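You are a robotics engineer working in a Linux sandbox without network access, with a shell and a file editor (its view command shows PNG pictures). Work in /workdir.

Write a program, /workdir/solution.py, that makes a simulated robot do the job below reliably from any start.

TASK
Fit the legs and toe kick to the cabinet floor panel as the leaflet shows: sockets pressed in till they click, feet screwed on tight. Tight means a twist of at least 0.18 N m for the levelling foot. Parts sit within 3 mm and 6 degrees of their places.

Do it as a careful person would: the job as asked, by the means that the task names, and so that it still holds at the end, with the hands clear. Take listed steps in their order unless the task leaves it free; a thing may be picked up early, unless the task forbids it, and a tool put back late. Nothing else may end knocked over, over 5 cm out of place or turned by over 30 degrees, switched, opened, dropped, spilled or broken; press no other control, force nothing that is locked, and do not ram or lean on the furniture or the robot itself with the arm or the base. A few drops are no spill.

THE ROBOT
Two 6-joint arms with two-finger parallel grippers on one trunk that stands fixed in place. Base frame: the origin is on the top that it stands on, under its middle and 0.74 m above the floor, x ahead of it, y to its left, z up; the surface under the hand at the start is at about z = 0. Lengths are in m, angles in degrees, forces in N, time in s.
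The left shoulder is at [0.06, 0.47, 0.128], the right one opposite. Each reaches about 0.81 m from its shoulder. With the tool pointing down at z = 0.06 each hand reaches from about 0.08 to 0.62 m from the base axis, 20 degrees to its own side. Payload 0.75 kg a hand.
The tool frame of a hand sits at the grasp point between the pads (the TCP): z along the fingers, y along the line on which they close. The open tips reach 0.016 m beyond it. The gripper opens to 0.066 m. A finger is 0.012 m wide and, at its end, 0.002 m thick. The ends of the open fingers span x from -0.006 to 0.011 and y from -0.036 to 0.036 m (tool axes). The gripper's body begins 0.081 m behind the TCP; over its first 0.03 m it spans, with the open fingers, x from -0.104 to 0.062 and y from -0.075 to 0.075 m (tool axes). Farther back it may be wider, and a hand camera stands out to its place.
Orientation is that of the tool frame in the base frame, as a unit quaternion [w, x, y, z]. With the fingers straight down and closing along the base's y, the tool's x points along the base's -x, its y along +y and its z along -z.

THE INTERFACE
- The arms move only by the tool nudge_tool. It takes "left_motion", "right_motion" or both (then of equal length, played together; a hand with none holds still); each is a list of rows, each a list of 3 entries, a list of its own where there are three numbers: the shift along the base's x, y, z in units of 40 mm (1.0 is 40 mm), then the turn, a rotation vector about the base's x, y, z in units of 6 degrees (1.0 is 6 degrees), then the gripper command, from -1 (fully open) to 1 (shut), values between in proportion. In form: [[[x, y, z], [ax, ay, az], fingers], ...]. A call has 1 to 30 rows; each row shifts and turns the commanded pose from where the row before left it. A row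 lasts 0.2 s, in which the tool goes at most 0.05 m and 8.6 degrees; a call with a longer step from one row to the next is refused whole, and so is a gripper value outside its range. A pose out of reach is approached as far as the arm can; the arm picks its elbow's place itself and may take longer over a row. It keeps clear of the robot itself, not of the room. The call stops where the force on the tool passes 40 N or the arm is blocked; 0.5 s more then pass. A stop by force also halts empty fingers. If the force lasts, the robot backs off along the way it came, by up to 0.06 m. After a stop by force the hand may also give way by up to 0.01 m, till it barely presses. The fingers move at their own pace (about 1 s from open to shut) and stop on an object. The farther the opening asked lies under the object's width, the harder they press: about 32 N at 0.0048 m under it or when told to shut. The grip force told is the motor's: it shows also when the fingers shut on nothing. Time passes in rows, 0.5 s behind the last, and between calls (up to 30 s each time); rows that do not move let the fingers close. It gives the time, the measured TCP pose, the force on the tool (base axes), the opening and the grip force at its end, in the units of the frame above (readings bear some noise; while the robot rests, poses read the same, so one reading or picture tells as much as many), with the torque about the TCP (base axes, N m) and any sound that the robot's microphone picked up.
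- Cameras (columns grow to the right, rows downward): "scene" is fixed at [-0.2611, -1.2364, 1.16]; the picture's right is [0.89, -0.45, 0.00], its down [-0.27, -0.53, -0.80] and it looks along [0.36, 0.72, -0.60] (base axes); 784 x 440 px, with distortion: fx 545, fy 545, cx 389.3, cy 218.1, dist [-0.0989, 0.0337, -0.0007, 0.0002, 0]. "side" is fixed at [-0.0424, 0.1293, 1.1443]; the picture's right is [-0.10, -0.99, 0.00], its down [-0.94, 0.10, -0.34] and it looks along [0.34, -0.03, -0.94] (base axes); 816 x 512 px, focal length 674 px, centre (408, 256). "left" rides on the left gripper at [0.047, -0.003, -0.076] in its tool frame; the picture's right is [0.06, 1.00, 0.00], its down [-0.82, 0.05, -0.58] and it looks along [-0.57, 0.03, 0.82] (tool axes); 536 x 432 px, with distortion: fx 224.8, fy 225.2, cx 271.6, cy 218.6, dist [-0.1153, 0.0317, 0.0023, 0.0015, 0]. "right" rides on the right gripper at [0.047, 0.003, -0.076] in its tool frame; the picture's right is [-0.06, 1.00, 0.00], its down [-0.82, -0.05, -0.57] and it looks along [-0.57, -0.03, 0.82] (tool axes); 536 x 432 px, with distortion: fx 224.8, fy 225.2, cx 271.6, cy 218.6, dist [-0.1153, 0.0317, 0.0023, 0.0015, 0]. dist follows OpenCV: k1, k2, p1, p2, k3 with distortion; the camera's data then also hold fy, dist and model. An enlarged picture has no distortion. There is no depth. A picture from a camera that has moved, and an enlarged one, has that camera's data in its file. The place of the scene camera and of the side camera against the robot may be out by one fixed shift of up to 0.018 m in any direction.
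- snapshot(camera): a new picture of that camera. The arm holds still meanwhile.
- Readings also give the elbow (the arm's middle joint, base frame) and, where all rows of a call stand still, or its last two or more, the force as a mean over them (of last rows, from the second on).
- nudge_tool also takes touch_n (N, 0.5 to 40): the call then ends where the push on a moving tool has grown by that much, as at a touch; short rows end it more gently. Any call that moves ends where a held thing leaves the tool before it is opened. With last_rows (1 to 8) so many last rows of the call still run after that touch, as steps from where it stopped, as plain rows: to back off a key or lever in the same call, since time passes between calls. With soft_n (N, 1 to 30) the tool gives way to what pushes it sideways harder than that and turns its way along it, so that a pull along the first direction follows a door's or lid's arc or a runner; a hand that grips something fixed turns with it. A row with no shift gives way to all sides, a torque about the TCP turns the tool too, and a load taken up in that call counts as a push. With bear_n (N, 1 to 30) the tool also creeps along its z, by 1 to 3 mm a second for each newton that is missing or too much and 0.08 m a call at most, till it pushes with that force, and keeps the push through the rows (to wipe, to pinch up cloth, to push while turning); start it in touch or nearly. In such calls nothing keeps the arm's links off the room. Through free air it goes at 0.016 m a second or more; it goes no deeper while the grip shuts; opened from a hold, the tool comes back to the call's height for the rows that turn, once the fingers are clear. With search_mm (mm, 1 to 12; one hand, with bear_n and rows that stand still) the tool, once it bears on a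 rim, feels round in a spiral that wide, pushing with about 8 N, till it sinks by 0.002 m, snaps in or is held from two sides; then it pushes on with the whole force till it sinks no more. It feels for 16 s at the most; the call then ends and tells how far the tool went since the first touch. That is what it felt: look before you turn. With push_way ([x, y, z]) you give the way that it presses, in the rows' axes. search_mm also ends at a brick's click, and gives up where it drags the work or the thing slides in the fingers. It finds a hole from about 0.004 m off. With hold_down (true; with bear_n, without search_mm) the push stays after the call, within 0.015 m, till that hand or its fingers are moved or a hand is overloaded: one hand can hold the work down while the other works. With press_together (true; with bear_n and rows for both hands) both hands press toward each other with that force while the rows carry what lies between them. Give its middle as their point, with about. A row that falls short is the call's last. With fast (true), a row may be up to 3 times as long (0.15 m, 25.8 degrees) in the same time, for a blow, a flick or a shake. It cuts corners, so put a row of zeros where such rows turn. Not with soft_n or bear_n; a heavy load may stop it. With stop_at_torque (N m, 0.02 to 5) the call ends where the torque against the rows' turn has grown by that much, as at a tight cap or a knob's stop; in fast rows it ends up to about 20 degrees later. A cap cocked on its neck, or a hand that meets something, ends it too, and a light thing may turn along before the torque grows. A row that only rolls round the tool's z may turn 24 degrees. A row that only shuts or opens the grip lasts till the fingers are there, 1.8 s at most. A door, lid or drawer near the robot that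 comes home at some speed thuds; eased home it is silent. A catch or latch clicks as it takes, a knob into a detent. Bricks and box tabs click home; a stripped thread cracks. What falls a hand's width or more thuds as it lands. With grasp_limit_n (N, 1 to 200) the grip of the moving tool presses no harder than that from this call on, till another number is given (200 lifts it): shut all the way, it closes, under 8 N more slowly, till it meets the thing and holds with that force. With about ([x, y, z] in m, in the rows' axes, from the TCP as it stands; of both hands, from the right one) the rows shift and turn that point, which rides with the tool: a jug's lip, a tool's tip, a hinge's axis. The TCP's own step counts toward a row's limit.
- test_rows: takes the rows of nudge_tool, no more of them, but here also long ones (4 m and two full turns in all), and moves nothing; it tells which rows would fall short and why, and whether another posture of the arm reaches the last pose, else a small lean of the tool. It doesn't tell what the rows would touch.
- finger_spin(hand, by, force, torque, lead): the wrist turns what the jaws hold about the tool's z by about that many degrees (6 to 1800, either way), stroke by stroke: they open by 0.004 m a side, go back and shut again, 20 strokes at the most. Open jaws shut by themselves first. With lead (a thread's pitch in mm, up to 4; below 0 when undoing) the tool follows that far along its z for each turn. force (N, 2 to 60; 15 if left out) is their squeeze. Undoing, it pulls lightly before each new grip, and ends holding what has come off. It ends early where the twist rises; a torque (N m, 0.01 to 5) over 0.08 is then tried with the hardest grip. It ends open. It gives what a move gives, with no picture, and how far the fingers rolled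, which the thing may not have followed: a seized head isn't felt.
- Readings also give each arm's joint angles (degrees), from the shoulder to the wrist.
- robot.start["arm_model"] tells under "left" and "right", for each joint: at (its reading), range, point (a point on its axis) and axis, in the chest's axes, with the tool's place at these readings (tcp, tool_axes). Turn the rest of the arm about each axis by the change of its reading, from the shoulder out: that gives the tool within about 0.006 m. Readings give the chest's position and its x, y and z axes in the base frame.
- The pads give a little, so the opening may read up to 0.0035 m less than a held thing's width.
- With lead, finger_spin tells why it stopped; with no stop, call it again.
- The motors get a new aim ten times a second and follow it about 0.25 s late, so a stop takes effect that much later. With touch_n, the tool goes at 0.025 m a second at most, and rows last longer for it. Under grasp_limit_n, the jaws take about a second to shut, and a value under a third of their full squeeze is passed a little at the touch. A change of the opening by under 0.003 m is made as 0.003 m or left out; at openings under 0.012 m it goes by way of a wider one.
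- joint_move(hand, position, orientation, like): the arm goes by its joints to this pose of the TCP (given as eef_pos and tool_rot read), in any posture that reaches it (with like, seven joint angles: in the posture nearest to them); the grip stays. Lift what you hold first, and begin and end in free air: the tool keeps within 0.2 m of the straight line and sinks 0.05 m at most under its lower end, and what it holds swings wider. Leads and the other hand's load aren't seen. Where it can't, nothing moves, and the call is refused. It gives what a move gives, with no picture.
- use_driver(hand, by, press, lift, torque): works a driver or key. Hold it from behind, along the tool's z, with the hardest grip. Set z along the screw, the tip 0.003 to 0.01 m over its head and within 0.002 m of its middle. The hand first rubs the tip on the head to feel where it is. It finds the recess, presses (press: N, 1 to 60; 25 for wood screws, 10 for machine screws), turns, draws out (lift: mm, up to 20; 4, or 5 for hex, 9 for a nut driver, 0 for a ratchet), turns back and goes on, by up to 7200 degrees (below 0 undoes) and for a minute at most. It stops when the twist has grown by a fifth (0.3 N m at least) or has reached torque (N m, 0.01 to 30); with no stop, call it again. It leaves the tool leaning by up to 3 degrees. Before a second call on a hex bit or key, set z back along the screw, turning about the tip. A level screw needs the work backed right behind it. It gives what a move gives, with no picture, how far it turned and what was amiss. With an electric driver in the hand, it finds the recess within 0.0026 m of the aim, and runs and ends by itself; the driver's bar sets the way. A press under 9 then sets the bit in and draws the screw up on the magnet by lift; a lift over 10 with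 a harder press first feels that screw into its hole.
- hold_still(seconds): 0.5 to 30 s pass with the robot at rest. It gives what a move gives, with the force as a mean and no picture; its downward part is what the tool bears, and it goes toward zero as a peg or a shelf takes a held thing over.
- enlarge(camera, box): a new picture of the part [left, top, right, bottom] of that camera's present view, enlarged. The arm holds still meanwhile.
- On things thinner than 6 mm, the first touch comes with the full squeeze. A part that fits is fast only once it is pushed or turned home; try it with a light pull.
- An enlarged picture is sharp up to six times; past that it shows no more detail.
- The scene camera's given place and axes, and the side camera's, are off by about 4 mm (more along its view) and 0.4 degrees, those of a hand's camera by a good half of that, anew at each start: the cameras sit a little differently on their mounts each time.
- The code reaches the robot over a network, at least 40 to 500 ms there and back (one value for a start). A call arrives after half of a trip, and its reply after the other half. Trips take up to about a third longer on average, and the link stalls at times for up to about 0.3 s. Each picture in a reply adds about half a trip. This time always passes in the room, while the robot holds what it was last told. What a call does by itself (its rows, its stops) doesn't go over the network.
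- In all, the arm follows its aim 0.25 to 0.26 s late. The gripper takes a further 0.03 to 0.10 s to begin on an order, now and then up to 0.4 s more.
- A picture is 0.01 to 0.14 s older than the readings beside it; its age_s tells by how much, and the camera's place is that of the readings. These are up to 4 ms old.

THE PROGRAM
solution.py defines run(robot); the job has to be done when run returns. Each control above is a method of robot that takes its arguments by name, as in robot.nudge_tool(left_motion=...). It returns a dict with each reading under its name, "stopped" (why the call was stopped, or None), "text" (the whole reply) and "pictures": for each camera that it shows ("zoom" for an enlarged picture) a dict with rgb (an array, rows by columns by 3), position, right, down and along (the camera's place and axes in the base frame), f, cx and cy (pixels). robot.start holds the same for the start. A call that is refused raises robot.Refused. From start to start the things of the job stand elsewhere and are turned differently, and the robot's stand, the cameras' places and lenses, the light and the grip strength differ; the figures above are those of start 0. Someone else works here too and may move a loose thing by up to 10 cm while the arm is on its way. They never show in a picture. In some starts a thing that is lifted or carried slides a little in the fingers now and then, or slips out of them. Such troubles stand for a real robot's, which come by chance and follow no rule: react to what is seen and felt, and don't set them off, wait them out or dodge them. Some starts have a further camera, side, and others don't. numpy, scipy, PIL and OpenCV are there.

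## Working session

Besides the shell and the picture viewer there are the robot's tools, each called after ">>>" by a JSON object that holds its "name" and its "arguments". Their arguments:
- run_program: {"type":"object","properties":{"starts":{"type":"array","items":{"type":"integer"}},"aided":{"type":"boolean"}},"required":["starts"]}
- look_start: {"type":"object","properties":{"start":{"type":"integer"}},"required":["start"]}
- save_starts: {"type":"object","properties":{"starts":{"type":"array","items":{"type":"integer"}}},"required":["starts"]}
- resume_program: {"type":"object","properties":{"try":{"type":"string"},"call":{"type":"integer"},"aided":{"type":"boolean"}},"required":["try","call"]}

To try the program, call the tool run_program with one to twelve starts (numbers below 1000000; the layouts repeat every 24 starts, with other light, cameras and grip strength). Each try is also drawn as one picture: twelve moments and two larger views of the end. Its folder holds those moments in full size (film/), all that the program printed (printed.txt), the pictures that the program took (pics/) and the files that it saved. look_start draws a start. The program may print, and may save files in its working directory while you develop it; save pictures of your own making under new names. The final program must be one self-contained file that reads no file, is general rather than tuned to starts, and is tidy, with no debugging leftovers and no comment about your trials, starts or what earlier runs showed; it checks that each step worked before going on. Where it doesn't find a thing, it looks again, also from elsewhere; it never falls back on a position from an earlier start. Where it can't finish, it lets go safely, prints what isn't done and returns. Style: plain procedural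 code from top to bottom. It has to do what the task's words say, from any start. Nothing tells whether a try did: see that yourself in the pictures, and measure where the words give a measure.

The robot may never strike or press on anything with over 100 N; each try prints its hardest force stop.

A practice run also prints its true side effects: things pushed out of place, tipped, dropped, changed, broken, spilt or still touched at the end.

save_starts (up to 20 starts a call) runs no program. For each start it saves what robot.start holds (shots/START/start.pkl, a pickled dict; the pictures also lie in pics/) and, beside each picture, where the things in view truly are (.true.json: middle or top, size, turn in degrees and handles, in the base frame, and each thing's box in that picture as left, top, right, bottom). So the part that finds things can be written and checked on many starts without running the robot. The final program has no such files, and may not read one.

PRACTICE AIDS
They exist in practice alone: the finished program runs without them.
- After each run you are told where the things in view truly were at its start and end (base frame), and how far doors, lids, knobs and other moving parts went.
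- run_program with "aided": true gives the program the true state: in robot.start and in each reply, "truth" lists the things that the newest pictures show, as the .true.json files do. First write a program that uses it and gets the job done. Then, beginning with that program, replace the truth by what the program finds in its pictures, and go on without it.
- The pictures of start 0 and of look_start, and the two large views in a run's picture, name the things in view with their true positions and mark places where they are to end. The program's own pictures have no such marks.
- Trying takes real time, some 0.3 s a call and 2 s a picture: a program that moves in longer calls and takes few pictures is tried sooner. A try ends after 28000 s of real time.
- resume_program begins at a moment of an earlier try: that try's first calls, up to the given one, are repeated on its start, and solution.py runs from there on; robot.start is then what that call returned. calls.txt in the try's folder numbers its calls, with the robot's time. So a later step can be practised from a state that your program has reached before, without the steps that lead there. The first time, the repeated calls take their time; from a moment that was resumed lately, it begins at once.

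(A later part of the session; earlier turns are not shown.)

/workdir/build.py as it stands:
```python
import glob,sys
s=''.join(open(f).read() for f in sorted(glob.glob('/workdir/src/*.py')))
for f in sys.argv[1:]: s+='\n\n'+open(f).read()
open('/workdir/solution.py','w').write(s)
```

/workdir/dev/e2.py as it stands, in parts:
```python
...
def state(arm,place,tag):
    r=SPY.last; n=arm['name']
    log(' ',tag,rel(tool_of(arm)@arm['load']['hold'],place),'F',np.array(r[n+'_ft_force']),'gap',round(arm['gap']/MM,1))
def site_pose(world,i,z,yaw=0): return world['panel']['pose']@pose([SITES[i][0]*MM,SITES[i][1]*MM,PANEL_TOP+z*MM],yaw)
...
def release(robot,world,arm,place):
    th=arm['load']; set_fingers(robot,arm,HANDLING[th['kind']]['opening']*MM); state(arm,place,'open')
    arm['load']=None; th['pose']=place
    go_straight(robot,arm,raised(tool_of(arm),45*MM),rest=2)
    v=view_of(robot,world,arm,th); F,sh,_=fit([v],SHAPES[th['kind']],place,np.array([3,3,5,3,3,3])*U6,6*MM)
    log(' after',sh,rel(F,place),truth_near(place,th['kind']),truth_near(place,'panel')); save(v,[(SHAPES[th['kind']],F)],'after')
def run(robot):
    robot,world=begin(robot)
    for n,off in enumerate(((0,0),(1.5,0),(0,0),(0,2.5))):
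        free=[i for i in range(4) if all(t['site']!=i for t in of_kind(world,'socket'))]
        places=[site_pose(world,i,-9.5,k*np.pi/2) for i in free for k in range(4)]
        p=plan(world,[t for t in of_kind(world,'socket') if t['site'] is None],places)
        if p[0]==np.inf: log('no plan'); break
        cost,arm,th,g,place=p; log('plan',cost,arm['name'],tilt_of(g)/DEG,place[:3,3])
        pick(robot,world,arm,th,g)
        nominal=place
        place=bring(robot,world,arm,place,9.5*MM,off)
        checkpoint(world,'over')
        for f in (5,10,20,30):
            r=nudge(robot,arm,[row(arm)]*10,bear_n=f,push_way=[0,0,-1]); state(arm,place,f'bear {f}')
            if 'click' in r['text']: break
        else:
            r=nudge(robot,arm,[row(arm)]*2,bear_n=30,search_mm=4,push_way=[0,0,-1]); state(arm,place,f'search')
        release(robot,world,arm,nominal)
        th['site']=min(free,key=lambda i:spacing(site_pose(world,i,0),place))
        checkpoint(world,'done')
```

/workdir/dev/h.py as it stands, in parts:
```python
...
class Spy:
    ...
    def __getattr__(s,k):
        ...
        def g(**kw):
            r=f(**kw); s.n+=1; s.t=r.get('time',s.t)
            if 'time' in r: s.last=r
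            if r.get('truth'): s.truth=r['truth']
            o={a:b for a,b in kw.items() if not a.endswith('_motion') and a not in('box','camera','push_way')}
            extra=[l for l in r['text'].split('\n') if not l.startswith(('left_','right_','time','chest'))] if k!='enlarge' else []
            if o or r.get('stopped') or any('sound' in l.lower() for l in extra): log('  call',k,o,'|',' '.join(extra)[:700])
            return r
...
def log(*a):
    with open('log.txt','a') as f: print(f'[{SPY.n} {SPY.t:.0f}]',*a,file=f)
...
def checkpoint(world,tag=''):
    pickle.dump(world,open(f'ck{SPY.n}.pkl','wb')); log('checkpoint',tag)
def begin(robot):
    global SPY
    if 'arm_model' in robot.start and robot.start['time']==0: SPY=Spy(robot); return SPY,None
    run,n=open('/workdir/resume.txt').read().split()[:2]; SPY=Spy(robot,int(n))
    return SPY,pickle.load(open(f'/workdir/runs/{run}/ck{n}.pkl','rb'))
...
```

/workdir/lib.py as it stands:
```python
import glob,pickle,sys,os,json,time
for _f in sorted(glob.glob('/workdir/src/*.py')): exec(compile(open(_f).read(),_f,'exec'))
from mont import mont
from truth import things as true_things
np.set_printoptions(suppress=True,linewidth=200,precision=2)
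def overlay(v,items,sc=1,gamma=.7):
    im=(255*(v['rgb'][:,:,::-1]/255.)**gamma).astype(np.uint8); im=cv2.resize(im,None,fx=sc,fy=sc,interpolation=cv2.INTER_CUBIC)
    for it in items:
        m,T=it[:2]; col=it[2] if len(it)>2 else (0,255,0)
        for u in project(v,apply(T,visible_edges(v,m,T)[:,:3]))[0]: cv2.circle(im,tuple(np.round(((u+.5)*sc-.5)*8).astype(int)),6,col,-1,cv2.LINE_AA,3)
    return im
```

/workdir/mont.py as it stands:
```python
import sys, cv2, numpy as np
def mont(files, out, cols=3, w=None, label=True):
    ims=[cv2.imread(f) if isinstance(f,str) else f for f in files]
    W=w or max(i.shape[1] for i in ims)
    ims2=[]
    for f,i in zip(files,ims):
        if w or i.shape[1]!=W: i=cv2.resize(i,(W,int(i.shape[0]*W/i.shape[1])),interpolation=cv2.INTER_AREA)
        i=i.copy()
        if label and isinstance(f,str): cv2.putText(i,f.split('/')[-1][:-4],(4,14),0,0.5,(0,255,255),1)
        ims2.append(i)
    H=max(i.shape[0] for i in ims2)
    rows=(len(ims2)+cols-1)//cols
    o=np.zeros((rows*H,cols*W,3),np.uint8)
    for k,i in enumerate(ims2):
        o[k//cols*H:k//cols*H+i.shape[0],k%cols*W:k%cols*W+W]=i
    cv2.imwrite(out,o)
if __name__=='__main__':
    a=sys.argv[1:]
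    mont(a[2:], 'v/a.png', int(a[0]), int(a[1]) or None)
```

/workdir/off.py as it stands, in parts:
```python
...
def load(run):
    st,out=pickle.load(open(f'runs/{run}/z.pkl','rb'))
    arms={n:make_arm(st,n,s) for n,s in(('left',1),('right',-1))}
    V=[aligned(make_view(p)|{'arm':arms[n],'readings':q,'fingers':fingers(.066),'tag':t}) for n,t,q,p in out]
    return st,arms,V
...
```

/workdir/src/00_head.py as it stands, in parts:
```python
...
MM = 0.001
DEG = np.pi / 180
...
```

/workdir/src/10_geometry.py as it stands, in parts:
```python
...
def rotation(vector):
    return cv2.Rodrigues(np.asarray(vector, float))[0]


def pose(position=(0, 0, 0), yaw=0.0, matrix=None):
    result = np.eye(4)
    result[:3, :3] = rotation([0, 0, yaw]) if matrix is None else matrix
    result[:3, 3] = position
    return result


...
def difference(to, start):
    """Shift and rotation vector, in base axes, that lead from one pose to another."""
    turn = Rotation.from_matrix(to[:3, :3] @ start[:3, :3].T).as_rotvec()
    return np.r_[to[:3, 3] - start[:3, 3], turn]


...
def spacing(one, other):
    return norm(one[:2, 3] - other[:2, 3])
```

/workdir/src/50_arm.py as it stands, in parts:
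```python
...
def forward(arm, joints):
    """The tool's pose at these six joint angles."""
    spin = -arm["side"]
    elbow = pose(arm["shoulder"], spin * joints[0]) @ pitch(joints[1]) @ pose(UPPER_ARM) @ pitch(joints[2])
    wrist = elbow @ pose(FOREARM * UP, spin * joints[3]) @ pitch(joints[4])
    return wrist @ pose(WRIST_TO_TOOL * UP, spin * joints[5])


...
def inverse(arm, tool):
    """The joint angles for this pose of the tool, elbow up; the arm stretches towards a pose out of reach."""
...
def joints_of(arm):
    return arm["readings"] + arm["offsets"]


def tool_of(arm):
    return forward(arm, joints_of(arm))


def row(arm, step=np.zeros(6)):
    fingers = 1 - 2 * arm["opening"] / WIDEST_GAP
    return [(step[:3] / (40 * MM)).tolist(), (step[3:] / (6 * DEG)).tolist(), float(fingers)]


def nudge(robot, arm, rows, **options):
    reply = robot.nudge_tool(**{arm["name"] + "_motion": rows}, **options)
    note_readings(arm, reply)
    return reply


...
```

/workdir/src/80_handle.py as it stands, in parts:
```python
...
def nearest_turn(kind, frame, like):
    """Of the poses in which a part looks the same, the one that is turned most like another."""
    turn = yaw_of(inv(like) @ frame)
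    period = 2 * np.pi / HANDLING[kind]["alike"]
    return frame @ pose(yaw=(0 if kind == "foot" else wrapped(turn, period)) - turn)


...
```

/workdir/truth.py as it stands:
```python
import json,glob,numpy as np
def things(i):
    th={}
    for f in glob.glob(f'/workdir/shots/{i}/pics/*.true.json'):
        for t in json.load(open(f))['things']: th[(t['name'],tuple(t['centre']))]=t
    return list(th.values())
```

View /workdir/v/a.png

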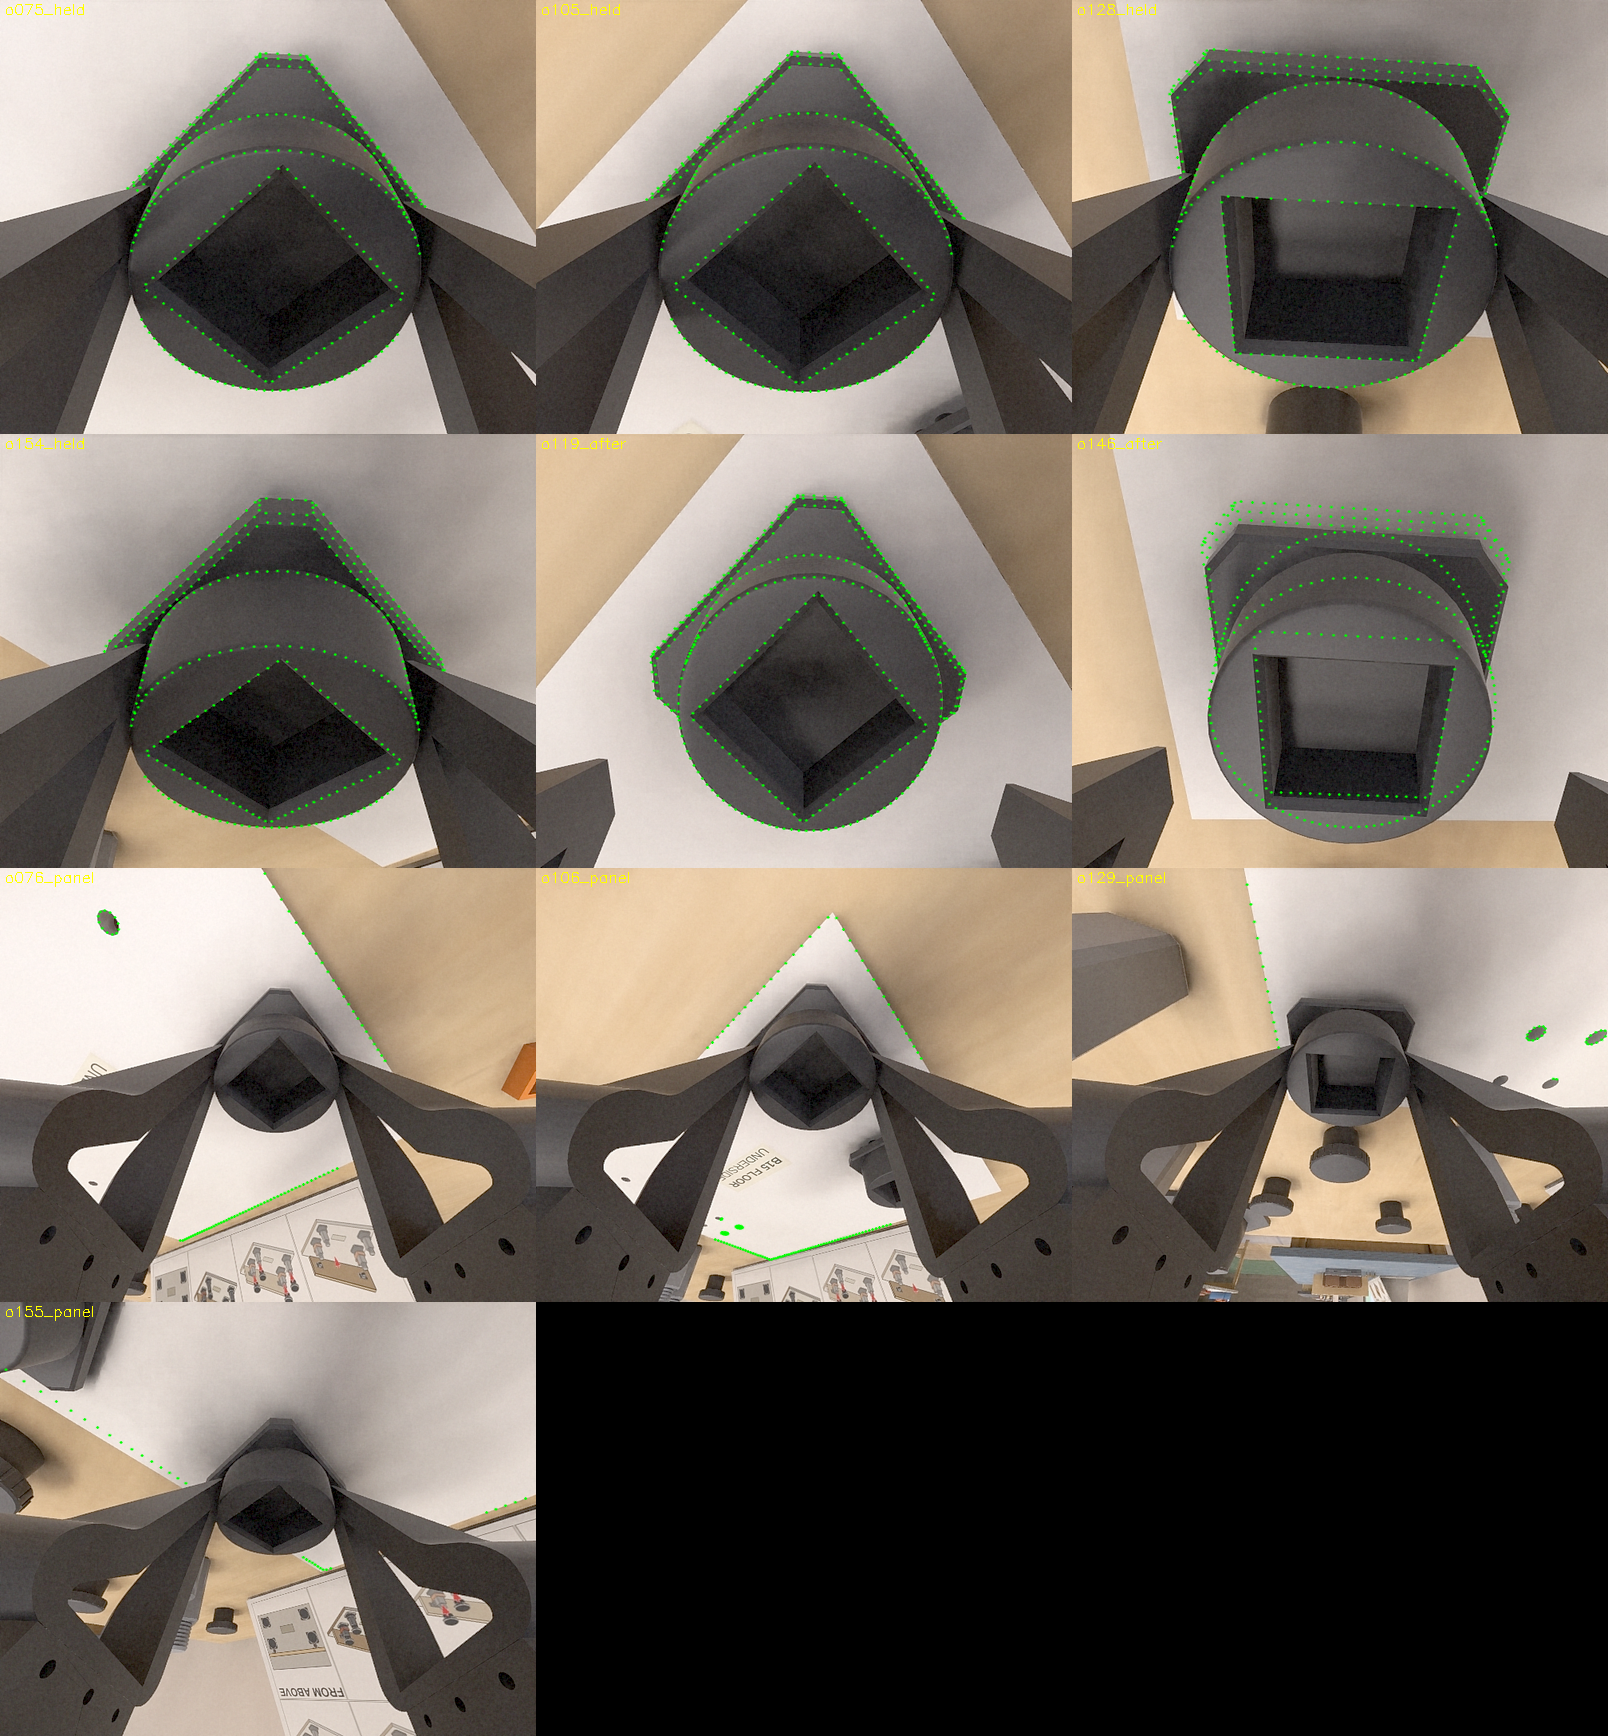

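```bash
cd /workdir && tail -25 runs/013_start12/log.txt | cut -c1-600; cat > k1.py <<'E'
from lib import *
nom,D=pickle.load(open('runs/013_start12/k.pkl','rb'))
def jac(a,q): return np.array([difference(forward(a,q+1e-5*e),forward(a,q))/1e-5 for e in np.eye(6)]).T
for i,a in enumerate(nom):
    E=[];T=[];Q=[]
    for d in D:
        c,q,F,M,ja=d[i]; E.append(c-q); Q.append(q); T.append(-jac(a,q).T@np.r_[F,M])
    E=np.array(E);T=np.array(T);Q=np.array(Q)
    for j in range(6):
        A=np.c_[E[:,j],np.ones(len(E))]; k,res,_,_=np.linalg.lstsq(A,T[:,j],rcond=None)
        print(i,j,'K',k,'rms',np.sqrt(res/len(E)),'range deg',np.ptp(E[:,j])/DEG,'tau',T[:,j].min(),T[:,j].max())
    if i==0:
        for n in range(len(E)): print(n,(np.array(D[n][0][0])-D[0][0][0])[0].round(4)/DEG,(Q[n]-Q[0])/DEG,E[n]/DEG,T[n])
E
python k1.py
```

```text
[123 212] time: 211.9
left_eef_pos: [0.4916, 0.4069, 0.2028]
left_tool_rot: [0.037, 0.26, 0.965, 0.018]
left_ft_force: [2.6, -1.0, -3.4]
left_mean force: [2.31, -0.96, -3.4]
left_ft_torque: [-0.08, 0.06, 0.14]
left_finger_gap: 0.0659
left_finger_force: 0.0
left_joint angles: [9.1, 12.0, 0.0, 79.4, -1.6, 84.2, -21.1]
left_elbow: [0.1788, 0.4511, 0.409]
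right_eef_pos: [0.4843, -0.3999, 0.2049]
right_tool_rot: [0.024, -0.224, 0.974, 0.026]
right_ft_force: [-9.2, -1.0, -2.6]
right_mean force: [-9.9, -1.5, -3.23]
right_ft_torque: [-0.1, 0.13, 0.11]
right_finger_gap: 0.0659
right_finger_force: 0.0
right_joint angles: [7.9, 12.1, 0.0, 78.8, 3.3, 86.6, -18.2]
right_elbow: [0.18, -0.4531, 0.409]
left joints allow a turn about the tool's z of: [150.0, -190.0]
right joints allow a turn about the tool's z of: [190.0, -150.0]
chest position: [0.0001, 0.0001, 0.128]
chest axes: [[1.0, 0.0, 0.0], [0.0, 1.0, 0.0], [0.0, 0.0, 1.0]] ['stopped', 'text', 'time', 'left_eef_pos', 'left_tool_rot', 'left_ft_force', 'left_mean force', 'left_ft_torque', 'left_finger_gap', 'left_finger_force', 'left_joint angles', 'left_elbow', 'right_eef_pos', 'right_tool_rot', 'right_ft_force', 'right_mean force', 'right_ft_torque', 'right_finger_gap', 'right_finger_force', 'right_joint angles', 'right_elbow', "left joints allow a turn about the tool's z of", "right joints allow a turn about the tool's z of", 'chest position', 'chest axes', 'pictures']
0 0 K [39.91  0.05] rms [0.24] range deg 0.9657602610275993 tau -0.590744209129367 0.442216382788421
0 1 K [98.47  0.91] rms [0.65] range deg 2.1036107718309114 tau -2.36585848933639 1.5499056196503553
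0 2 K [165.22  -3.67] rms [0.93] range deg 1.3838358735538994 tau -3.486504357626822 2.82643523793763
0 3 K [45.22 -0.04] rms [0.19] range deg 0.8137179321486038 tau -0.4317054223788939 0.3973104076391353
0 4 K [-3.61 -0.13] rms [0.72] range deg 0.8153858484281601 tau -2.246825858784118 1.7453747183166999
0 5 K [17.94 -0.17] rms [0.07] range deg 1.3247562978719696 tau -0.18446830754459767 0.1782987363047012
0 0.0 [0. 0. 0. 0. 0. 0.] [ 0.16 -0.1   0.35 -0.19  0.06  0.3 ] [ 0.38 -0.63 -3.49  0.22 -2.25 -0.08]
1 0.14896902673401402 [ 0.15  0.25  0.   -0.16  0.31  0.02] [ 0.16 -0.2   0.49  0.12 -0.09  0.42] [ 0.44 -0.73 -3.48  0.13 -2.21 -0.04]
2 0.29793805346802804 [ 0.41  0.38 -0.14 -0.18  0.66  0.06] [ 0.05 -0.18  0.78  0.3  -0.3   0.53] [ 0.12 -0.67 -2.98  0.13 -1.85  0.14]
3 0.4526366581533504 [ 0.4   0.3  -0.02  0.05  0.53  0.03] [ 0.21  0.05  0.82  0.21 -0.02  0.71] [-0.05  0.46 -0.43  0.12 -0.64  0.13]
4 0.6016056848873644 [ 0.55  0.71 -0.1   0.23  0.9   0.28] [ 0.21 -0.2   1.05  0.18 -0.24  0.61] [ 0.03 -0.39 -2.14  0.16 -1.35  0.11]
5 0.7505747116213785 [ 0.56  1.02 -0.09  0.54  1.18  0.16] [ 0.35 -0.37  1.19  0.03 -0.37  0.88] [ 0.28 -0.48 -2.11  0.27 -1.26  0.13]
6 0.8995437383553924 [0.76 0.96 0.02 0.56 0.89 0.36] [ 0.3  -0.16  1.23  0.16  0.07  0.84] [0.36 0.87 1.09 0.34 0.29 0.15]
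7 1.0485127650894066 [ 0.99  1.17 -0.15  0.76  1.33  0.57] [ 0.22 -0.22  1.55  0.1  -0.22  0.77] [0.26 1.17 1.23 0.24 0.23 0.1 ]
8 0.8995437383553924 [ 1.04  1.15 -0.1   0.64  1.4   0.64] [ 0.02 -0.34  1.34  0.07 -0.44  0.56] [ 0.1   0.5  -0.2   0.15 -0.35  0.01]
9 0.7505747116213785 [ 0.99  1.23 -0.22  0.75  1.45  0.58] [-0.08 -0.58  1.32 -0.19 -0.64  0.47] [ 0.05 -0.18 -0.49 -0.05 -0.24 -0.05]
10 0.6016056848873644 [ 1.    1.14 -0.04  0.43  0.99  0.5 ] [-0.24 -0.64  0.99 -0.02 -0.33  0.4 ] [ 0.1  -0.26 -0.75 -0.06 -0.48 -0.02]
11 0.4526366581533504 [ 0.97  1.14 -0.06  0.34  0.67  0.47] [-0.36 -0.79  0.86 -0.07 -0.16  0.27] [-0.51 -1.16 -1.75 -0.36 -0.77 -0.13]
12 0.29793805346802804 [ 0.66  1.12 -0.15  0.46  0.67  0.26] [-0.19 -0.92  0.8  -0.34 -0.31  0.34] [-0.47 -1.43 -1.95 -0.3  -0.79 -0.13]
13 0.14896902673401402 [ 0.61  1.11 -0.17  0.13  0.45  0.24] [-0.3  -1.06  0.67 -0.16 -0.24  0.21] [-0.35 -1.42 -1.75 -0.32 -0.67 -0.14]
14 0.0 [ 0.56  1.11 -0.61 -0.19  0.53  0.21] [-0.4  -1.2   0.96  0.01 -0.47  0.09] [-0.44 -1.74 -1.95 -0.34 -0.48 -0.14]
15 -0.14896902673401402 [ 0.27  1.15 -0.82 -0.27  0.23  0.04] [-0.26 -1.39  1.02 -0.06 -0.32  0.11] [-0.59 -1.33 -0.22 -0.38  0.47 -0.14]
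16 -0.29793805346802804 [ 0.11  1.08 -0.77 -0.38  0.11 -0.47] [-0.25 -1.48  0.81 -0.11 -0.35  0.47] [-0.28 -1.52 -0.45 -0.27  0.52 -0.11]
17 -0.4526366581533504 [ 0.01  1.   -0.9  -0.47  0.09 -0.57] [-0.3  -1.55  0.79 -0.16 -0.48  0.42] [-0.27 -1.95 -1.25 -0.25  0.08 -0.13]
18 -0.6016056848873644 [-0.09  0.92 -1.08 -0.67 -0.01 -0.65] [-0.35 -1.62  0.83 -0.11 -0.53  0.35] [ 0.01 -1.9  -1.39 -0.15 -0.14 -0.1 ]
19 -0.7505747116213785 [-0.12  0.84 -1.3  -1.08 -0.32 -0.65] [-0.47 -1.69  0.9   0.15 -0.37  0.2 ] [-0.22 -1.77 -0.73 -0.26  0.34 -0.11]
20 -0.8995437383553924 [-0.43  0.81 -1.57 -1.05 -0.25 -1.09] [-0.31 -1.8   1.02 -0.04 -0.59  0.48] [-0.5  -1.94 -1.03 -0.3   0.14 -0.14]
21 -1.0485127650894066 [-0.48  0.54 -1.73 -1.21 -0.53 -1.12] [-0.41 -1.69  1.03 -0.02 -0.46  0.37] [-0.02 -2.37 -1.76 -0.21 -0.08 -0.18]
22 -0.7505747116213785 [-0.48  0.57 -1.86 -1.02 -0.07 -1.14] [-0.11 -1.42  1.46  0.08 -0.62  0.69] [ 0.15 -1.28 -1.09  0.15 -0.13 -0.03]
23 -0.4526366581533504 [-0.45  0.55 -1.81 -0.92  0.13 -1.12] [ 0.16 -1.1   1.7   0.29 -0.52  0.96] [ 0.08  0.26  0.02  0.21 -0.15  0.11]
24 -0.14896902673401402 [-0.25  0.52 -1.46 -0.38  0.1  -0.95] [ 0.26 -0.76  1.66  0.04 -0.19  1.1 ] [-0.34  0.71  2.22  0.    1.32  0.14]
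25 0.14896902673401402 [ 0.03  0.49 -0.76 -0.    0.39 -0.69] [ 0.28 -0.43  1.26 -0.03 -0.18  1.14] [ 0.4   0.18 -0.16  0.34 -0.14  0.11]
26 0.4526366581533504 [ 0.23  0.59 -0.75  0.19  0.64 -0.03] [ 0.38 -0.23  1.55  0.07 -0.13  0.77] [0.15 1.27 1.37 0.22 0.29 0.13]
27 0.7505747116213785 [ 0.72  0.87 -0.47  0.37  0.89  0.44] [ 0.19 -0.22  1.57  0.2  -0.08  0.6 ] [0.12 1.34 1.18 0.2  0.23 0.12]
28 1.0485127650894066 [ 1.08  1.28 -0.33  0.55  1.15  0.79] [ 0.13 -0.33  1.73  0.31 -0.04  0.56] [0.43 1.28 1.31 0.4  0.34 0.18]
29 1.3521803965087427 [1.36 1.56 0.13 0.83 1.69 1.05] [ 0.15 -0.3   1.57  0.34 -0.28  0.6 ] [ 0.44  0.62  0.01  0.34 -0.24  0.13]
30 1.0485127650894066 [1.37 1.67 0.05 0.83 1.54 0.95] [-0.16 -0.72  1.34  0.03 -0.43  0.39] [ 0.08  0.26 -0.51 -0.06 -0.44 -0.02]
31 0.7505747116213785 [1.14 1.58 0.11 0.84 1.22 0.71] [-0.23 -0.93  0.98 -0.28 -0.41  0.33] [-0.11 -1.56 -2.25 -0.15 -0.78 -0.13]
32 0.4526366581533504 [ 1.09  1.63 -0.    0.18  0.91  0.72] [-0.48 -1.28  0.8   0.09 -0.4   0.03] [-0.42 -1.66 -1.3  -0.31 -0.15 -0.09]
33 0.14896902673401402 [ 0.72  1.63 -0.54 -0.13  0.75  0.37] [-0.41 -1.57  1.04  0.1  -0.54  0.08] [-0.33 -1.89 -1.48 -0.22 -0.18 -0.14]
34 -0.14896902673401402 [ 0.29  1.22 -0.76 -0.17  0.21  0.05] [-0.28 -1.47  0.96 -0.17 -0.3   0.09] [ 0.13 -1.   -0.08 -0.01  0.43 -0.11]
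35 -0.4526366581533504 [-0.06  1.07 -1.03 -0.45 -0.08 -0.64] [-0.23 -1.61  0.92 -0.18 -0.31  0.48] [ 0.29 -2.   -1.01  0.03  0.31 -0.04]
36 -0.7505747116213785 [-0.23  0.52 -1.15 -0.93 -0.49 -0.78] [-0.36 -1.37  0.74 -0.   -0.2   0.32] [-0.02 -1.77 -0.37 -0.19  0.59 -0.11]
37 -1.0485127650894066 [-0.43  0.49 -1.7  -1.22 -0.51 -1.08] [-0.46 -1.64  0.99 -0.02 -0.47  0.32] [-0.35 -2.14 -1.76 -0.33 -0.19 -0.11]
38 -0.4526366581533504 [-0.41  0.51 -1.57 -1.03 -0.18 -0.96] [ 0.13 -1.06  1.47  0.4  -0.21  0.81] [0.08 0.66 2.83 0.21 1.75 0.11]
39 0.14896902673401402 [ 0.09  0.53 -1.17 -0.09  0.4  -0.63] [ 0.22 -0.48  1.66  0.06 -0.19  1.07] [0.1  1.09 1.38 0.2  0.53 0.12]
40 0.7505747116213785 [ 0.82  0.82 -0.45  0.47  1.04  0.54] [ 0.09 -0.16  1.54  0.09 -0.23  0.5 ] [0.09 1.23 0.9  0.14 0.09 0.04]
41 0.14896902673401402 [ 0.78  0.78 -0.41 -0.05  0.21  0.53] [-0.47 -0.73  0.91  0.01  0.   -0.08] [-0.47 -0.08  0.41 -0.39  0.34 -0.12]
42 -0.4526366581533504 [ 0.11  0.7  -0.62 -0.56 -0.24 -0.46] [-0.4  -1.25  0.52 -0.08 -0.15  0.31] [-0.59 -1.79 -1.8  -0.37 -0.48 -0.04]
43 -1.0485127650894066 [-0.42  0.42 -1.5  -1.11 -0.63 -0.96] [-0.47 -1.56  0.8  -0.13 -0.36  0.21] [-0.3  -2.14 -1.56 -0.33 -0.01 -0.16]
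44 -1.650118449976771 [-1.28 -0.02 -2.24 -1.49 -1.01 -1.69] [-0.21 -1.73  0.94 -0.35 -0.58  0.33] [-0.11 -2.   -1.2  -0.22  0.08 -0.13]
45 0.3495042550298022 [ 0.59  0.55 -0.93 -0.03  0.72 -0.02] [-0.08 -0.3   1.63  0.19 -0.31  0.67] [0.27 1.55 1.57 0.29 0.4  0.13]
46 2.3491269600363753 [2.58 1.95 1.7  1.7  2.27 1.9 ] [-0.06  0.3   1.    0.46  0.14  0.74] [0.17 1.38 1.44 0.23 0.39 0.13]
47 0.3495042550298022 [0.62 1.78 0.02 0.28 0.75 0.24] [-0.11 -1.52  0.68 -0.11 -0.34  0.4 ] [ 0.36 -2.12 -1.45  0.08 -0.02 -0.09]
48 -1.650118449976771 [-0.9  -0.32 -1.65 -1.84 -1.54 -1.17] [-0.59 -1.42  0.35  0.01 -0.05 -0.19] [ 0.14 -1.83 -1.47 -0.13 -0.21 -0.14]
49 0.3495042550298022 [ 0.71  0.25 -0.38 -0.13  0.23  0.25] [-0.2  -0.    1.07  0.29  0.18  0.4 ] [0.17 0.79 0.5  0.2  0.03 0.11]
50 -1.650118449976771 [-1.38 -0.05 -2.08 -1.57 -1.38 -1.78] [-0.11 -1.69  0.77 -0.27 -0.21  0.43] [ 0.13 -2.04 -0.87 -0.12  0.34 -0.15]
51 -1.650118449976771 [-1.39 -0.04 -2.18 -1.57 -1.3  -1.79] [-0.1  -1.71  0.87 -0.27 -0.29  0.43] [-0.57 -2.06 -0.72 -0.43  0.48 -0.13]
52 -1.650118449976771 [-1.4  -0.06 -2.24 -1.57 -1.21 -1.8 ] [-0.09 -1.69  0.93 -0.27 -0.38  0.45] [-0.13 -1.73 -0.56 -0.23  0.44 -0.15]
1 0 K [74.4  -0.11] rms [0.25] range deg 0.7750816878355578 tau -0.9053322454656886 0.9260310885484331
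1 1 K [-38.33   0.21] rms [0.38] range deg 1.5154446501976888 tau -1.3595975061927903 0.8295789240062628
1 2 K [304.03   4.78] rms [1.41] range deg 1.623415243254031 tau -3.765970847685208 3.731012913844624
1 3 K [ 7.89 -0.01] rms [0.11] range deg 0.7015209919931196 tau -0.2676723967954409 0.30840359729161043
1 4 K [163.69  -0.85] rms [1.81] range deg 0.8683671636555075 tau -2.405301959702504 2.710411298455993
1 5 K [13.27 -0.05] rms [0.06] range deg 1.4016442928608073 tau -0.1522008507496653 0.1523101616916989
```

```bash
cd /workdir && cat > k2.py <<'E'
from lib import *
nom,D=pickle.load(open('runs/013_start12/k.pkl','rb'))
def jac(a,q): return np.array([difference(forward(a,q+1e-5*e),forward(a,q))/1e-5 for e in np.eye(6)]).T
for i,a in enumerate(nom):
    print('arm',i)
    for n,d in enumerate(D):
        c,q,F,M,ja=d[i]; R=rotation([0,0,a['side']*q[0]]); 
        if n%2==0 or n<8: print(n,(c-q)/DEG,R@F,R@M)
    print(jac(a,q)[:3].T@R.T, jac(a,q)[3:].T@R.T)
E
python k2.py
```

```text
arm 0
0 [ 0.16 -0.1   0.35 -0.19  0.06  0.3 ] [-11.62   0.7   -3.4 ] [ 0.09 -0.09  0.08]
1 [ 0.16 -0.2   0.49  0.12 -0.09  0.42] [-11.36   0.93  -3.5 ] [-0.05 -0.07  0.04]
2 [ 0.05 -0.18  0.78  0.3  -0.3   0.53] [-9.59  0.6  -3.1 ] [ 0.   -0.06 -0.14]
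3 [ 0.21  0.05  0.82  0.21 -0.02  0.71] [-2.78  0.18  0.9 ] [ 0.08  0.09 -0.13]
4 [ 0.21 -0.2   1.05  0.18 -0.24  0.61] [-7.2   0.33 -2.1 ] [ 0.09 -0.08 -0.11]
5 [ 0.35 -0.37  1.19  0.03 -0.37  0.88] [-6.92  1.   -2.3 ] [ 0.05 -0.11 -0.13]
6 [ 0.3  -0.16  1.23  0.16  0.07  0.84] [1.9  1.19 2.5 ] [ 0.1   0.08 -0.15]
7 [ 0.22 -0.22  1.55  0.1  -0.22  0.77] [1.67 0.85 3.2 ] [ 0.07  0.09 -0.1 ]
8 [ 0.02 -0.34  1.34  0.07 -0.44  0.56] [-2.2   0.27  0.7 ] [ 0.1  -0.09 -0.01]
10 [-0.24 -0.64  0.99 -0.02 -0.33  0.4 ] [-2.08  0.19 -0.7 ] [-0.1   0.07  0.02]
12 [-0.19 -0.92  0.8  -0.34 -0.31  0.34] [-3.5 -1.4 -3.6] [-0.02  0.1   0.13]
14 [-0.4  -1.2   0.96  0.01 -0.47  0.09] [-2.89 -1.38 -4.7 ] [-0.05 -0.09  0.14]
16 [-0.25 -1.48  0.81 -0.11 -0.35  0.47] [ 2.3  -0.89 -3.4 ] [-0.08 -0.07  0.11]
18 [-0.35 -1.62  0.83 -0.11 -0.53  0.35] [-0.06 -0.21 -4.2 ] [-0.09  0.11  0.1 ]
20 [-0.31 -1.8   1.02 -0.04 -0.59  0.48] [ 1.48 -1.47 -4.  ] [0.01 0.12 0.14]
22 [-0.11 -1.42  1.46  0.08 -0.62  0.69] [-0.76  0.27 -3.2 ] [ 0.11 -0.05  0.03]
24 [ 0.26 -0.76  1.66  0.04 -0.19  1.1 ] [ 6.58 -0.44  2.7 ] [ 0.08  0.01 -0.14]
26 [ 0.38 -0.23  1.55  0.07 -0.13  0.77] [1.91 0.67 3.5 ] [ 0.08  0.1  -0.13]
28 [ 0.13 -0.33  1.73  0.31 -0.04  0.56] [1.54 1.44 3.1 ] [ 0.1  -0.05 -0.18]
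30 [-0.16 -0.72  1.34  0.03 -0.43  0.39] [-2.79  0.13  0.  ] [-0.09 -0.12  0.03]
32 [-0.48 -1.28  0.8   0.09 -0.4   0.03] [-0.47 -1.22 -3.8 ] [-0.06  0.08  0.09]
34 [-0.28 -1.47  0.96 -0.17 -0.3   0.09] [ 2.43  0.05 -1.9 ] [-0.01  0.05  0.11]
36 [-0.36 -1.37  0.74 -0.   -0.2   0.32] [ 3.51 -0.28 -3.4 ] [-0.12  0.08  0.11]
38 [ 0.13 -1.06  1.47  0.4  -0.21  0.81] [9.15 0.5  3.2 ] [ 0.09  0.11 -0.1 ]
40 [ 0.09 -0.16  1.54  0.09 -0.23  0.5 ] [0.04 0.31 2.7 ] [ 0.08 -0.09 -0.04]
42 [-0.4  -1.25  0.52 -0.08 -0.15  0.31] [-1.96 -1.48 -4.3 ] [-0.06  0.07  0.04]
44 [-0.21 -1.73  0.94 -0.35 -0.58  0.33] [ 1.   -0.55 -4.3 ] [-0.09  0.06  0.13]
46 [-0.06  0.3   1.    0.46  0.14  0.74] [1.78 0.72 3.3 ] [ 0.09 -0.09 -0.14]
48 [-0.59 -1.42  0.35  0.01 -0.05 -0.19] [-0.51  0.02 -4.2 ] [-0.1   0.04  0.13]
50 [-0.11 -1.69  0.77 -0.27 -0.21  0.43] [ 2.43 -0.02 -4.1 ] [-0.09  0.08  0.15]
52 [-0.09 -1.69  0.93 -0.27 -0.38  0.45] [ 2.72 -0.58 -3.4 ] [-0.09  0.05  0.14]
[[ 0.01 -0.44  0.  ]
 [ 0.07 -0.   -0.44]
 [-0.21 -0.   -0.32]
 [-0.   -0.2  -0.01]
 [-0.2   0.   -0.02]
 [ 0.    0.    0.  ]] [[-0.    0.   -1.  ]
 [ 0.    1.   -0.  ]
 [-0.    1.   -0.  ]
 [-1.    0.    0.02]
 [ 0.    1.    0.03]
 [-0.08 -0.03  1.  ]]
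arm 1
0 [ 0.19  0.12 -0.31 -0.04  0.34  0.01] [13.27 -0.03  2.7 ] [ 0.06  0.04 -0.15]
1 [ 0.25  0.27 -0.38  0.2  -0.   -0.15] [ 6.22 -0.41  0.  ] [ 0.06 -0.04 -0.07]
2 [ 0.36  0.07 -0.14  0.06 -0.01  0.14] [ 8.11 -0.62  1.8 ] [-0.06 -0.13 -0.09]
3 [ 0.21  0.09 -0.28  0.02  0.27  0.06] [12.33 -0.27  3.4 ] [0.06 0.12 0.04]
4 [ 0.36  0.08 -0.11 -0.12  0.14 -0.1 ] [12.56 -0.71  3.2 ] [-0.07 -0.07 -0.09]
5 [ 0.27  0.19 -0.36  0.11  0.01  0.09] [ 6.93 -1.    1.4 ] [ 0.08 -0.05 -0.1 ]
6 [ 0.39  0.19 -0.46 -0.04  0.26 -0.09] [12.53  0.25  3.  ] [ 0.05  0.06 -0.06]
7 [ 0.36  0.44 -0.92  0.04  0.63  0.04] [12.74 -1.46  3.4 ] [ 0.07  0.12 -0.07]
8 [ 0.19  0.61 -1.09  0.19  0.49  0.17] [ 3.36 -1.11 -0.7 ] [ 0.07 -0.02 -0.09]
10 [-0.03  0.92 -1.31  0.02  0.29  0.56] [-2.84  0.6  -2.6 ] [-0.07  0.1   0.05]
12 [-0.14  1.26 -1.41  0.03  0.29  0.73] [-9.1   0.77 -4.1 ] [-0.08  0.1   0.1 ]
14 [-0.25  1.26 -1.23  0.21 -0.09  0.63] [-10.81   0.83  -3.8 ] [-0.09  0.09  0.09]
16 [-0.19  1.46 -1.34  0.22  0.19  0.69] [-11.05  -0.01  -5.1 ] [-0.07 -0.03  0.03]
18 [-0.07  1.47 -1.38 -0.09  0.33  0.49] [-9.84  0.52 -4.3 ] [-0.09 -0.05  0.1 ]
20 [-0.11  1.42 -1.3   0.18  0.22  0.72] [-9.59  0.14 -3.5 ] [-0.06  0.11  0.09]
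22 [ 0.13  1.27 -1.16 -0.11  0.72  0.2 ] [-3.79  0.37 -1.3 ] [-0.01 -0.11 -0.02]
24 [ 0.27  0.61 -0.63  0.19  0.49 -0.2 ] [10.19 -0.2   4.1 ] [ 0.06  0.09 -0.11]
26 [ 0.3   0.35 -0.71  0.13  0.44 -0.08] [10.14 -1.81  2.8 ] [ 0.04  0.11 -0.13]
28 [ 0.32  0.15 -0.37 -0.06  0.25  0.14] [ 9.89 -0.35  1.7 ] [-0.09 -0.1  -0.09]
30 [-0.01  0.4  -0.53 -0.04 -0.06  0.39] [ 3.5   0.78 -0.8 ] [-0.06  0.05 -0.03]
32 [-0.19  1.07 -0.98  0.25  0.01  0.84] [-8.97  0.37 -4.7 ] [-0.09 -0.09  0.15]
34 [-0.37  1.42 -1.29  0.45  0.03  0.31] [-10.32   0.74  -4.3 ] [-0.07  0.11  0.1 ]
36 [-0.22  1.34 -1.21  0.18  0.03  0.64] [-10.44   1.22  -4.2 ] [-0.09  0.08  0.12]
38 [ 0.35  0.94 -0.78 -0.25  0.52  0.03] [4.64 0.61 1.6 ] [ 0.07 -0.09 -0.1 ]
40 [ 0.4   0.13 -0.34  0.08  0.38  0.21] [12.88  0.52  2.  ] [ 0.04 -0.1  -0.13]
42 [-0.32  1.36 -1.67  0.36  0.59  0.55] [-4.37  0.51 -1.7 ] [-0.08  0.08  0.08]
44 [-0.32  1.41 -1.42  0.43  0.14  0.39] [-10.69   0.81  -3.9 ] [-0.08  0.11  0.1 ]
46 [ 0.08  0.1  -0.41 -0.1   0.25 -0.46] [11.89  0.71  3.  ] [ 0.07 -0.04 -0.12]
48 [-0.16  1.32 -1.38  0.28  0.52  0.45] [-2.49  0.25 -1.2 ] [-0.1   0.11  0.1 ]
50 [-0.16  1.27 -1.49  0.21  0.22  0.34] [-11.27   0.25  -3.9 ] [-0.07  0.09  0.12]
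52 [-0.13  1.19 -1.34  0.21  0.15  0.36] [-9.25  0.27 -2.6 ] [-0.08  0.14  0.11]
[[-0.01  0.43  0.  ]
 [ 0.08 -0.   -0.43]
 [-0.2  -0.   -0.31]
 [ 0.    0.2   0.01]
 [-0.2   0.   -0.01]
 [ 0.    0.    0.  ]] [[ 0.    0.    1.  ]
 [ 0.    1.   -0.  ]
 [-0.    1.   -0.  ]
 [ 1.   -0.   -0.02]
 [ 0.    1.    0.06]
 [ 0.04  0.06 -1.  ]]
```

```bash
cd /workdir && cat > dev/e4.py <<'E'
K=np.array([85,120,150,50,60,30.])
def jac(arm,q,point):
    return np.array([difference(forward(arm,q+1e-5*e)@pose(point),forward(arm,q)@pose(point))/1e-5 for e in np.eye(6)]).T
def run(robot):
    robot,world=begin(robot); arm=world['arms'][0]; th=arm['load']; D=[]
    i=min(range(4),key=lambda i:spacing(site_pose(world,i,0),th['pose']))
    place=nearest_turn('socket',site_pose(world,i,-9.5),th['pose']); state(arm,place,'start')
    C=arm['readings']+arm['play']; F0=0
    for F in (0,3,3,6,6,10,10,15,15,20,20,25,25,30,30,30,34,34,20,20,5,5,0):
        part=tool_of(arm)@th['hold']; q=joints_of(arm)
        nom=pose(part[:3,3] if part[2,3]<place[2,3]+7*MM else [*place[:2,3],part[2,3]],matrix=place[:3,:3])
        err=inverse(arm,nom@inv(th['hold']))-q
        J=jac(arm,q,th['hold'][:3,3])
        target=C+err+(-J[2]*(F-F0))/K; F0=F
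        if 'qp' in dir(): target+= (inverse(arm,pose([0,0,part[2,3]-zp])@forward(arm,q))-q)
        qp=q; zp=part[2,3]
        step=difference(forward(arm,target),forward(arm,C)); C=target
        r=nudge(robot,arm,[row(arm,step/2)]*2+[row(arm)]*2)
        n=arm['name']; state(arm,place,f'F {F}'); log('     E',(C-arm['readings'])/DEG,'tau',-J[2]*r[n+'_mean force'][2],'M',r[n+'_ft_torque'])
        D.append((C.copy(),arm['readings'].copy(),r[n+'_mean force'],r[n+'_ft_torque']))
        if r['stopped']: break
    pickle.dump((arm,D),open('k.pkl','wb'))
    checkpoint(world)
    release(robot,world,arm,place)
E
sed -i 's/^def run(robot):/def run_e2(robot):/' dev/e2.py; sed -i "s/any('sound' in l.lower() for l in extra)/any('heard' in l.lower() for l in extra)/; s/not l.startswith(('left_','right_','time','chest'))/not l.startswith(('left_','right_','time','chest')) and 'joints allow' not in l/" dev/h.py
python build.py dev/h.py dev/e2.py dev/e4.py; echo "012_start12 111" > resume.txt; sed -n '108,113p' runs/012_start12/calls.txt
```

```text
108 219.0 s nudge_tool
109 220.0 s nudge_tool
110 221.0 s nudge_tool
111 222.0 s nudge_tool
112 224.6 s nudge_tool
113 227.2 s nudge_tool
```

>>> {"name": "resume_program", "arguments": {"try": "012_start12", "call": 111, "aided": true}}

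```text
start 12: the program ran to its end; ended at 239 s after 13 calls; force stops 1, the hardest at 42 N; side effects: none; picture: runs/014_start12/film.png
truly, at the start (base frame, m): cabinet floor panel middle [0.378, 0.046, 0.009], turned -89.0 degrees; square leg middle [0.119, -0.212, 0.044], turned -106.0 degrees; square leg middle [0.437, -0.233, 0.044], turned -72.0 degrees; square leg middle [0.18, -0.051, 0.044], turned 76.0 degrees; square leg middle [0.397, -0.179, 0.044], turned 0.0 degrees; toe kick clip middle [0.121, 0.148, 0.015], turned 148.0 degrees; toe kick clip middle [0.533, 0.318, 0.015], turned -27.0 degrees; toe kick board middle [0.38, 0.47, 0.056], turned 0.0 degrees; leg socket middle [0.054, 0.254, 0.018], turned -173.0 degrees; levelling foot middle [0.378, -0.378, 0.018], turned 25.0 degrees; leg socket middle [0.231, 0.279, 0.018], turned -86.0 degrees; levelling foot middle [0.204, -0.317, 0.018], turned -162.0 degrees; leg socket middle [0.373, 0.361, 0.018], turned 110.0 degrees; levelling foot middle [0.284, -0.195, 0.018], turned -101.0 degrees; leg socket middle [0.324, 0.577, 0.018], turned 115.0 degrees; levelling foot middle [0.579, -0.357, 0.018], turned -176.0 degrees
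truly, at the end (base frame, m): cabinet floor panel middle [0.379, 0.045, 0.009], turned -88.0 degrees; square leg middle [0.119, -0.212, 0.044], turned -106.0 degrees; square leg middle [0.437, -0.233, 0.044], turned -72.0 degrees; square leg middle [0.18, -0.051, 0.044], turned 76.0 degrees; square leg middle [0.397, -0.179, 0.044], turned 0.0 degrees; toe kick clip middle [0.121, 0.148, 0.015], turned 148.0 degrees; toe kick clip middle [0.533, 0.318, 0.015], turned -27.0 degrees; toe kick board middle [0.38, 0.47, 0.056], turned 0.0 degrees; leg socket middle [0.054, 0.254, 0.018], turned -173.0 degrees; levelling foot middle [0.378, -0.378, 0.018], turned 25.0 degrees; leg socket middle [0.277, 0.168, 0.027], turned -88.0 degrees; levelling foot middle [0.204, -0.317, 0.018], turned -162.0 degrees; leg socket middle [0.387, 0.161, 0.036], turned 95.0 degrees; levelling foot middle [0.284, -0.195, 0.018], turned -101.0 degrees; leg socket middle [0.324, 0.577, 0.018], turned 115.0 degrees; levelling foot middle [0.579, -0.357, 0.018], turned -176.0 degrees
```

```bash
cd /workdir && cat runs/014_start12/log.txt | cut -c1-420
```

```text
[111 222]   start [ 1.1   0.07 10.28 -0.35  0.62 -0.01] F [-0.5  1.4  0.9] gap 51.8
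[112 223]   F 0 [ 0.57  0.3   9.55  0.09  0.07 -0.15] F [ 3.5 -2.8  1.1] gap 51.8
[112 223]      E [ 0.32  0.2   0.37 -0.1  -0.    0.46] tau [-0.    0.46  0.32 -0.    0.   -0.  ] M [0.01, 0.11, 0.04]
[113 225]   F 3 [ 0.51  0.42  8.53 -0.06  0.    0.01] F [ 2.9 -2.7  4. ] gap 51.8
[113 225]      E [ 0.44  0.73  0.58 -0.15  0.12  0.61] tau [-0.    1.79  1.23  0.    0.    0.  ] M [0.05, 0.09, 0.0]
[114 226]   F 3 [ 0.61  0.47  8.42  0.01 -0.15  0.01] F [0.1 1.2 5.2] gap 51.8
[114 226]      E [0.48 0.88 0.57 0.01 0.06 0.55] tau [-0.    1.65  1.13  0.    0.01  0.  ] M [-0.05, 0.0, -0.09]
[115 228]   F 6 [ 0.29  0.07  7.24  0.16 -0.09  0.01] F [0.8 3.1 7.9] gap 51.8
[115 228]      E [0.42 1.22 0.88 0.21 0.14 0.37] tau [-0.    2.72  1.87  0.01  0.01  0.  ] M [-0.22, -0.07, -0.16]
[116 229]   F 6 [ 0.29  0.07  6.74  0.16 -0.09  0.01] F [1.5 1.7 9.8] gap 51.8
[116 229]      E [ 0.36  1.22  1.04  0.41 -0.1   0.19] tau [-0.    3.77  2.58  0.02  0.01  0.  ] M [-0.1, -0.06, -0.16]
[117 230]   F 10 [ 0.43  0.29  5.12  0.01 -0.15  0.02] F [ 3.2 -0.3 16.6] gap 51.8
[117 230]      E [0.32 1.87 1.24 0.58 0.21 0.04] tau [-0.    6.1   4.17  0.03  0.02  0.  ] M [0.19, -0.08, -0.09]
[118 232]   F 10 [ 0.44  0.29  4.62  0.02 -0.15  0.02] F [ 2.7  0.2 21.2] gap 51.8
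[118 232]      E [ 0.23  2.04  1.25  0.74  0.1  -0.16] tau [-0.    7.41  5.06  0.03  0.03  0.  ] M [0.26, -0.01, -0.06]
[119 233]   call nudge_tool {} | heard: snap
[119 233]   F 15 [0.15 0.25 0.67 0.14 0.17 0.02] F [ 2.8 -2.2 22.6] gap 51.8
[119 233]      E [ 0.23  2.43  1.65  0.68  0.47 -0.14] tau [-0.    7.96  5.43  0.03  0.04  0.  ] M [0.07, 0.1, -0.04]
[120 235]   F 15 [0.15 0.25 0.57 0.14 0.17 0.02] F [ 2.8 -1.2 29.4] gap 51.8
[120 235]      E [ 0.26  2.72  2.12  0.6  -0.49 -0.08] tau [ 0.   10.74  7.25  0.02  0.02  0.  ] M [-0.01, 0.34, -0.13]
[121 236]   call nudge_tool {} | stops so far: 1, the hardest at 42 N stopped in row 4 (left hand): the force on the tool passed its limit at 42 N (the readings are from after the stop); the commanded pose is now the measured one
[121 236]   F 20 [0.31 0.47 0.76 0.03 0.21 0.02] F [-1.5  1.8 -1.9] gap 51.8
[121 236]      E [ 0.41  3.55  2.72  0.41 -0.72  0.16] tau [ 0.   14.72  9.93  0.03  0.02  0.  ] M [0.1, -0.15, 0.06]
[121 236] checkpoint 
[122 237]   open [1.91 1.82 0.97 0.13 0.17 0.23] F [0.2 1.8 0.7] gap 65.9
[124 239]  after 0.7772557349349981 [ 0.59 -0.43  0.8  -0.27 -0.63  0.1 ] ([0.277, 0.168, 0.027], -88.0, 0, [0.009, 0.044]) ([0.379, 0.045, 0.009], -88.0, 0, [0.0, 0.018])
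```

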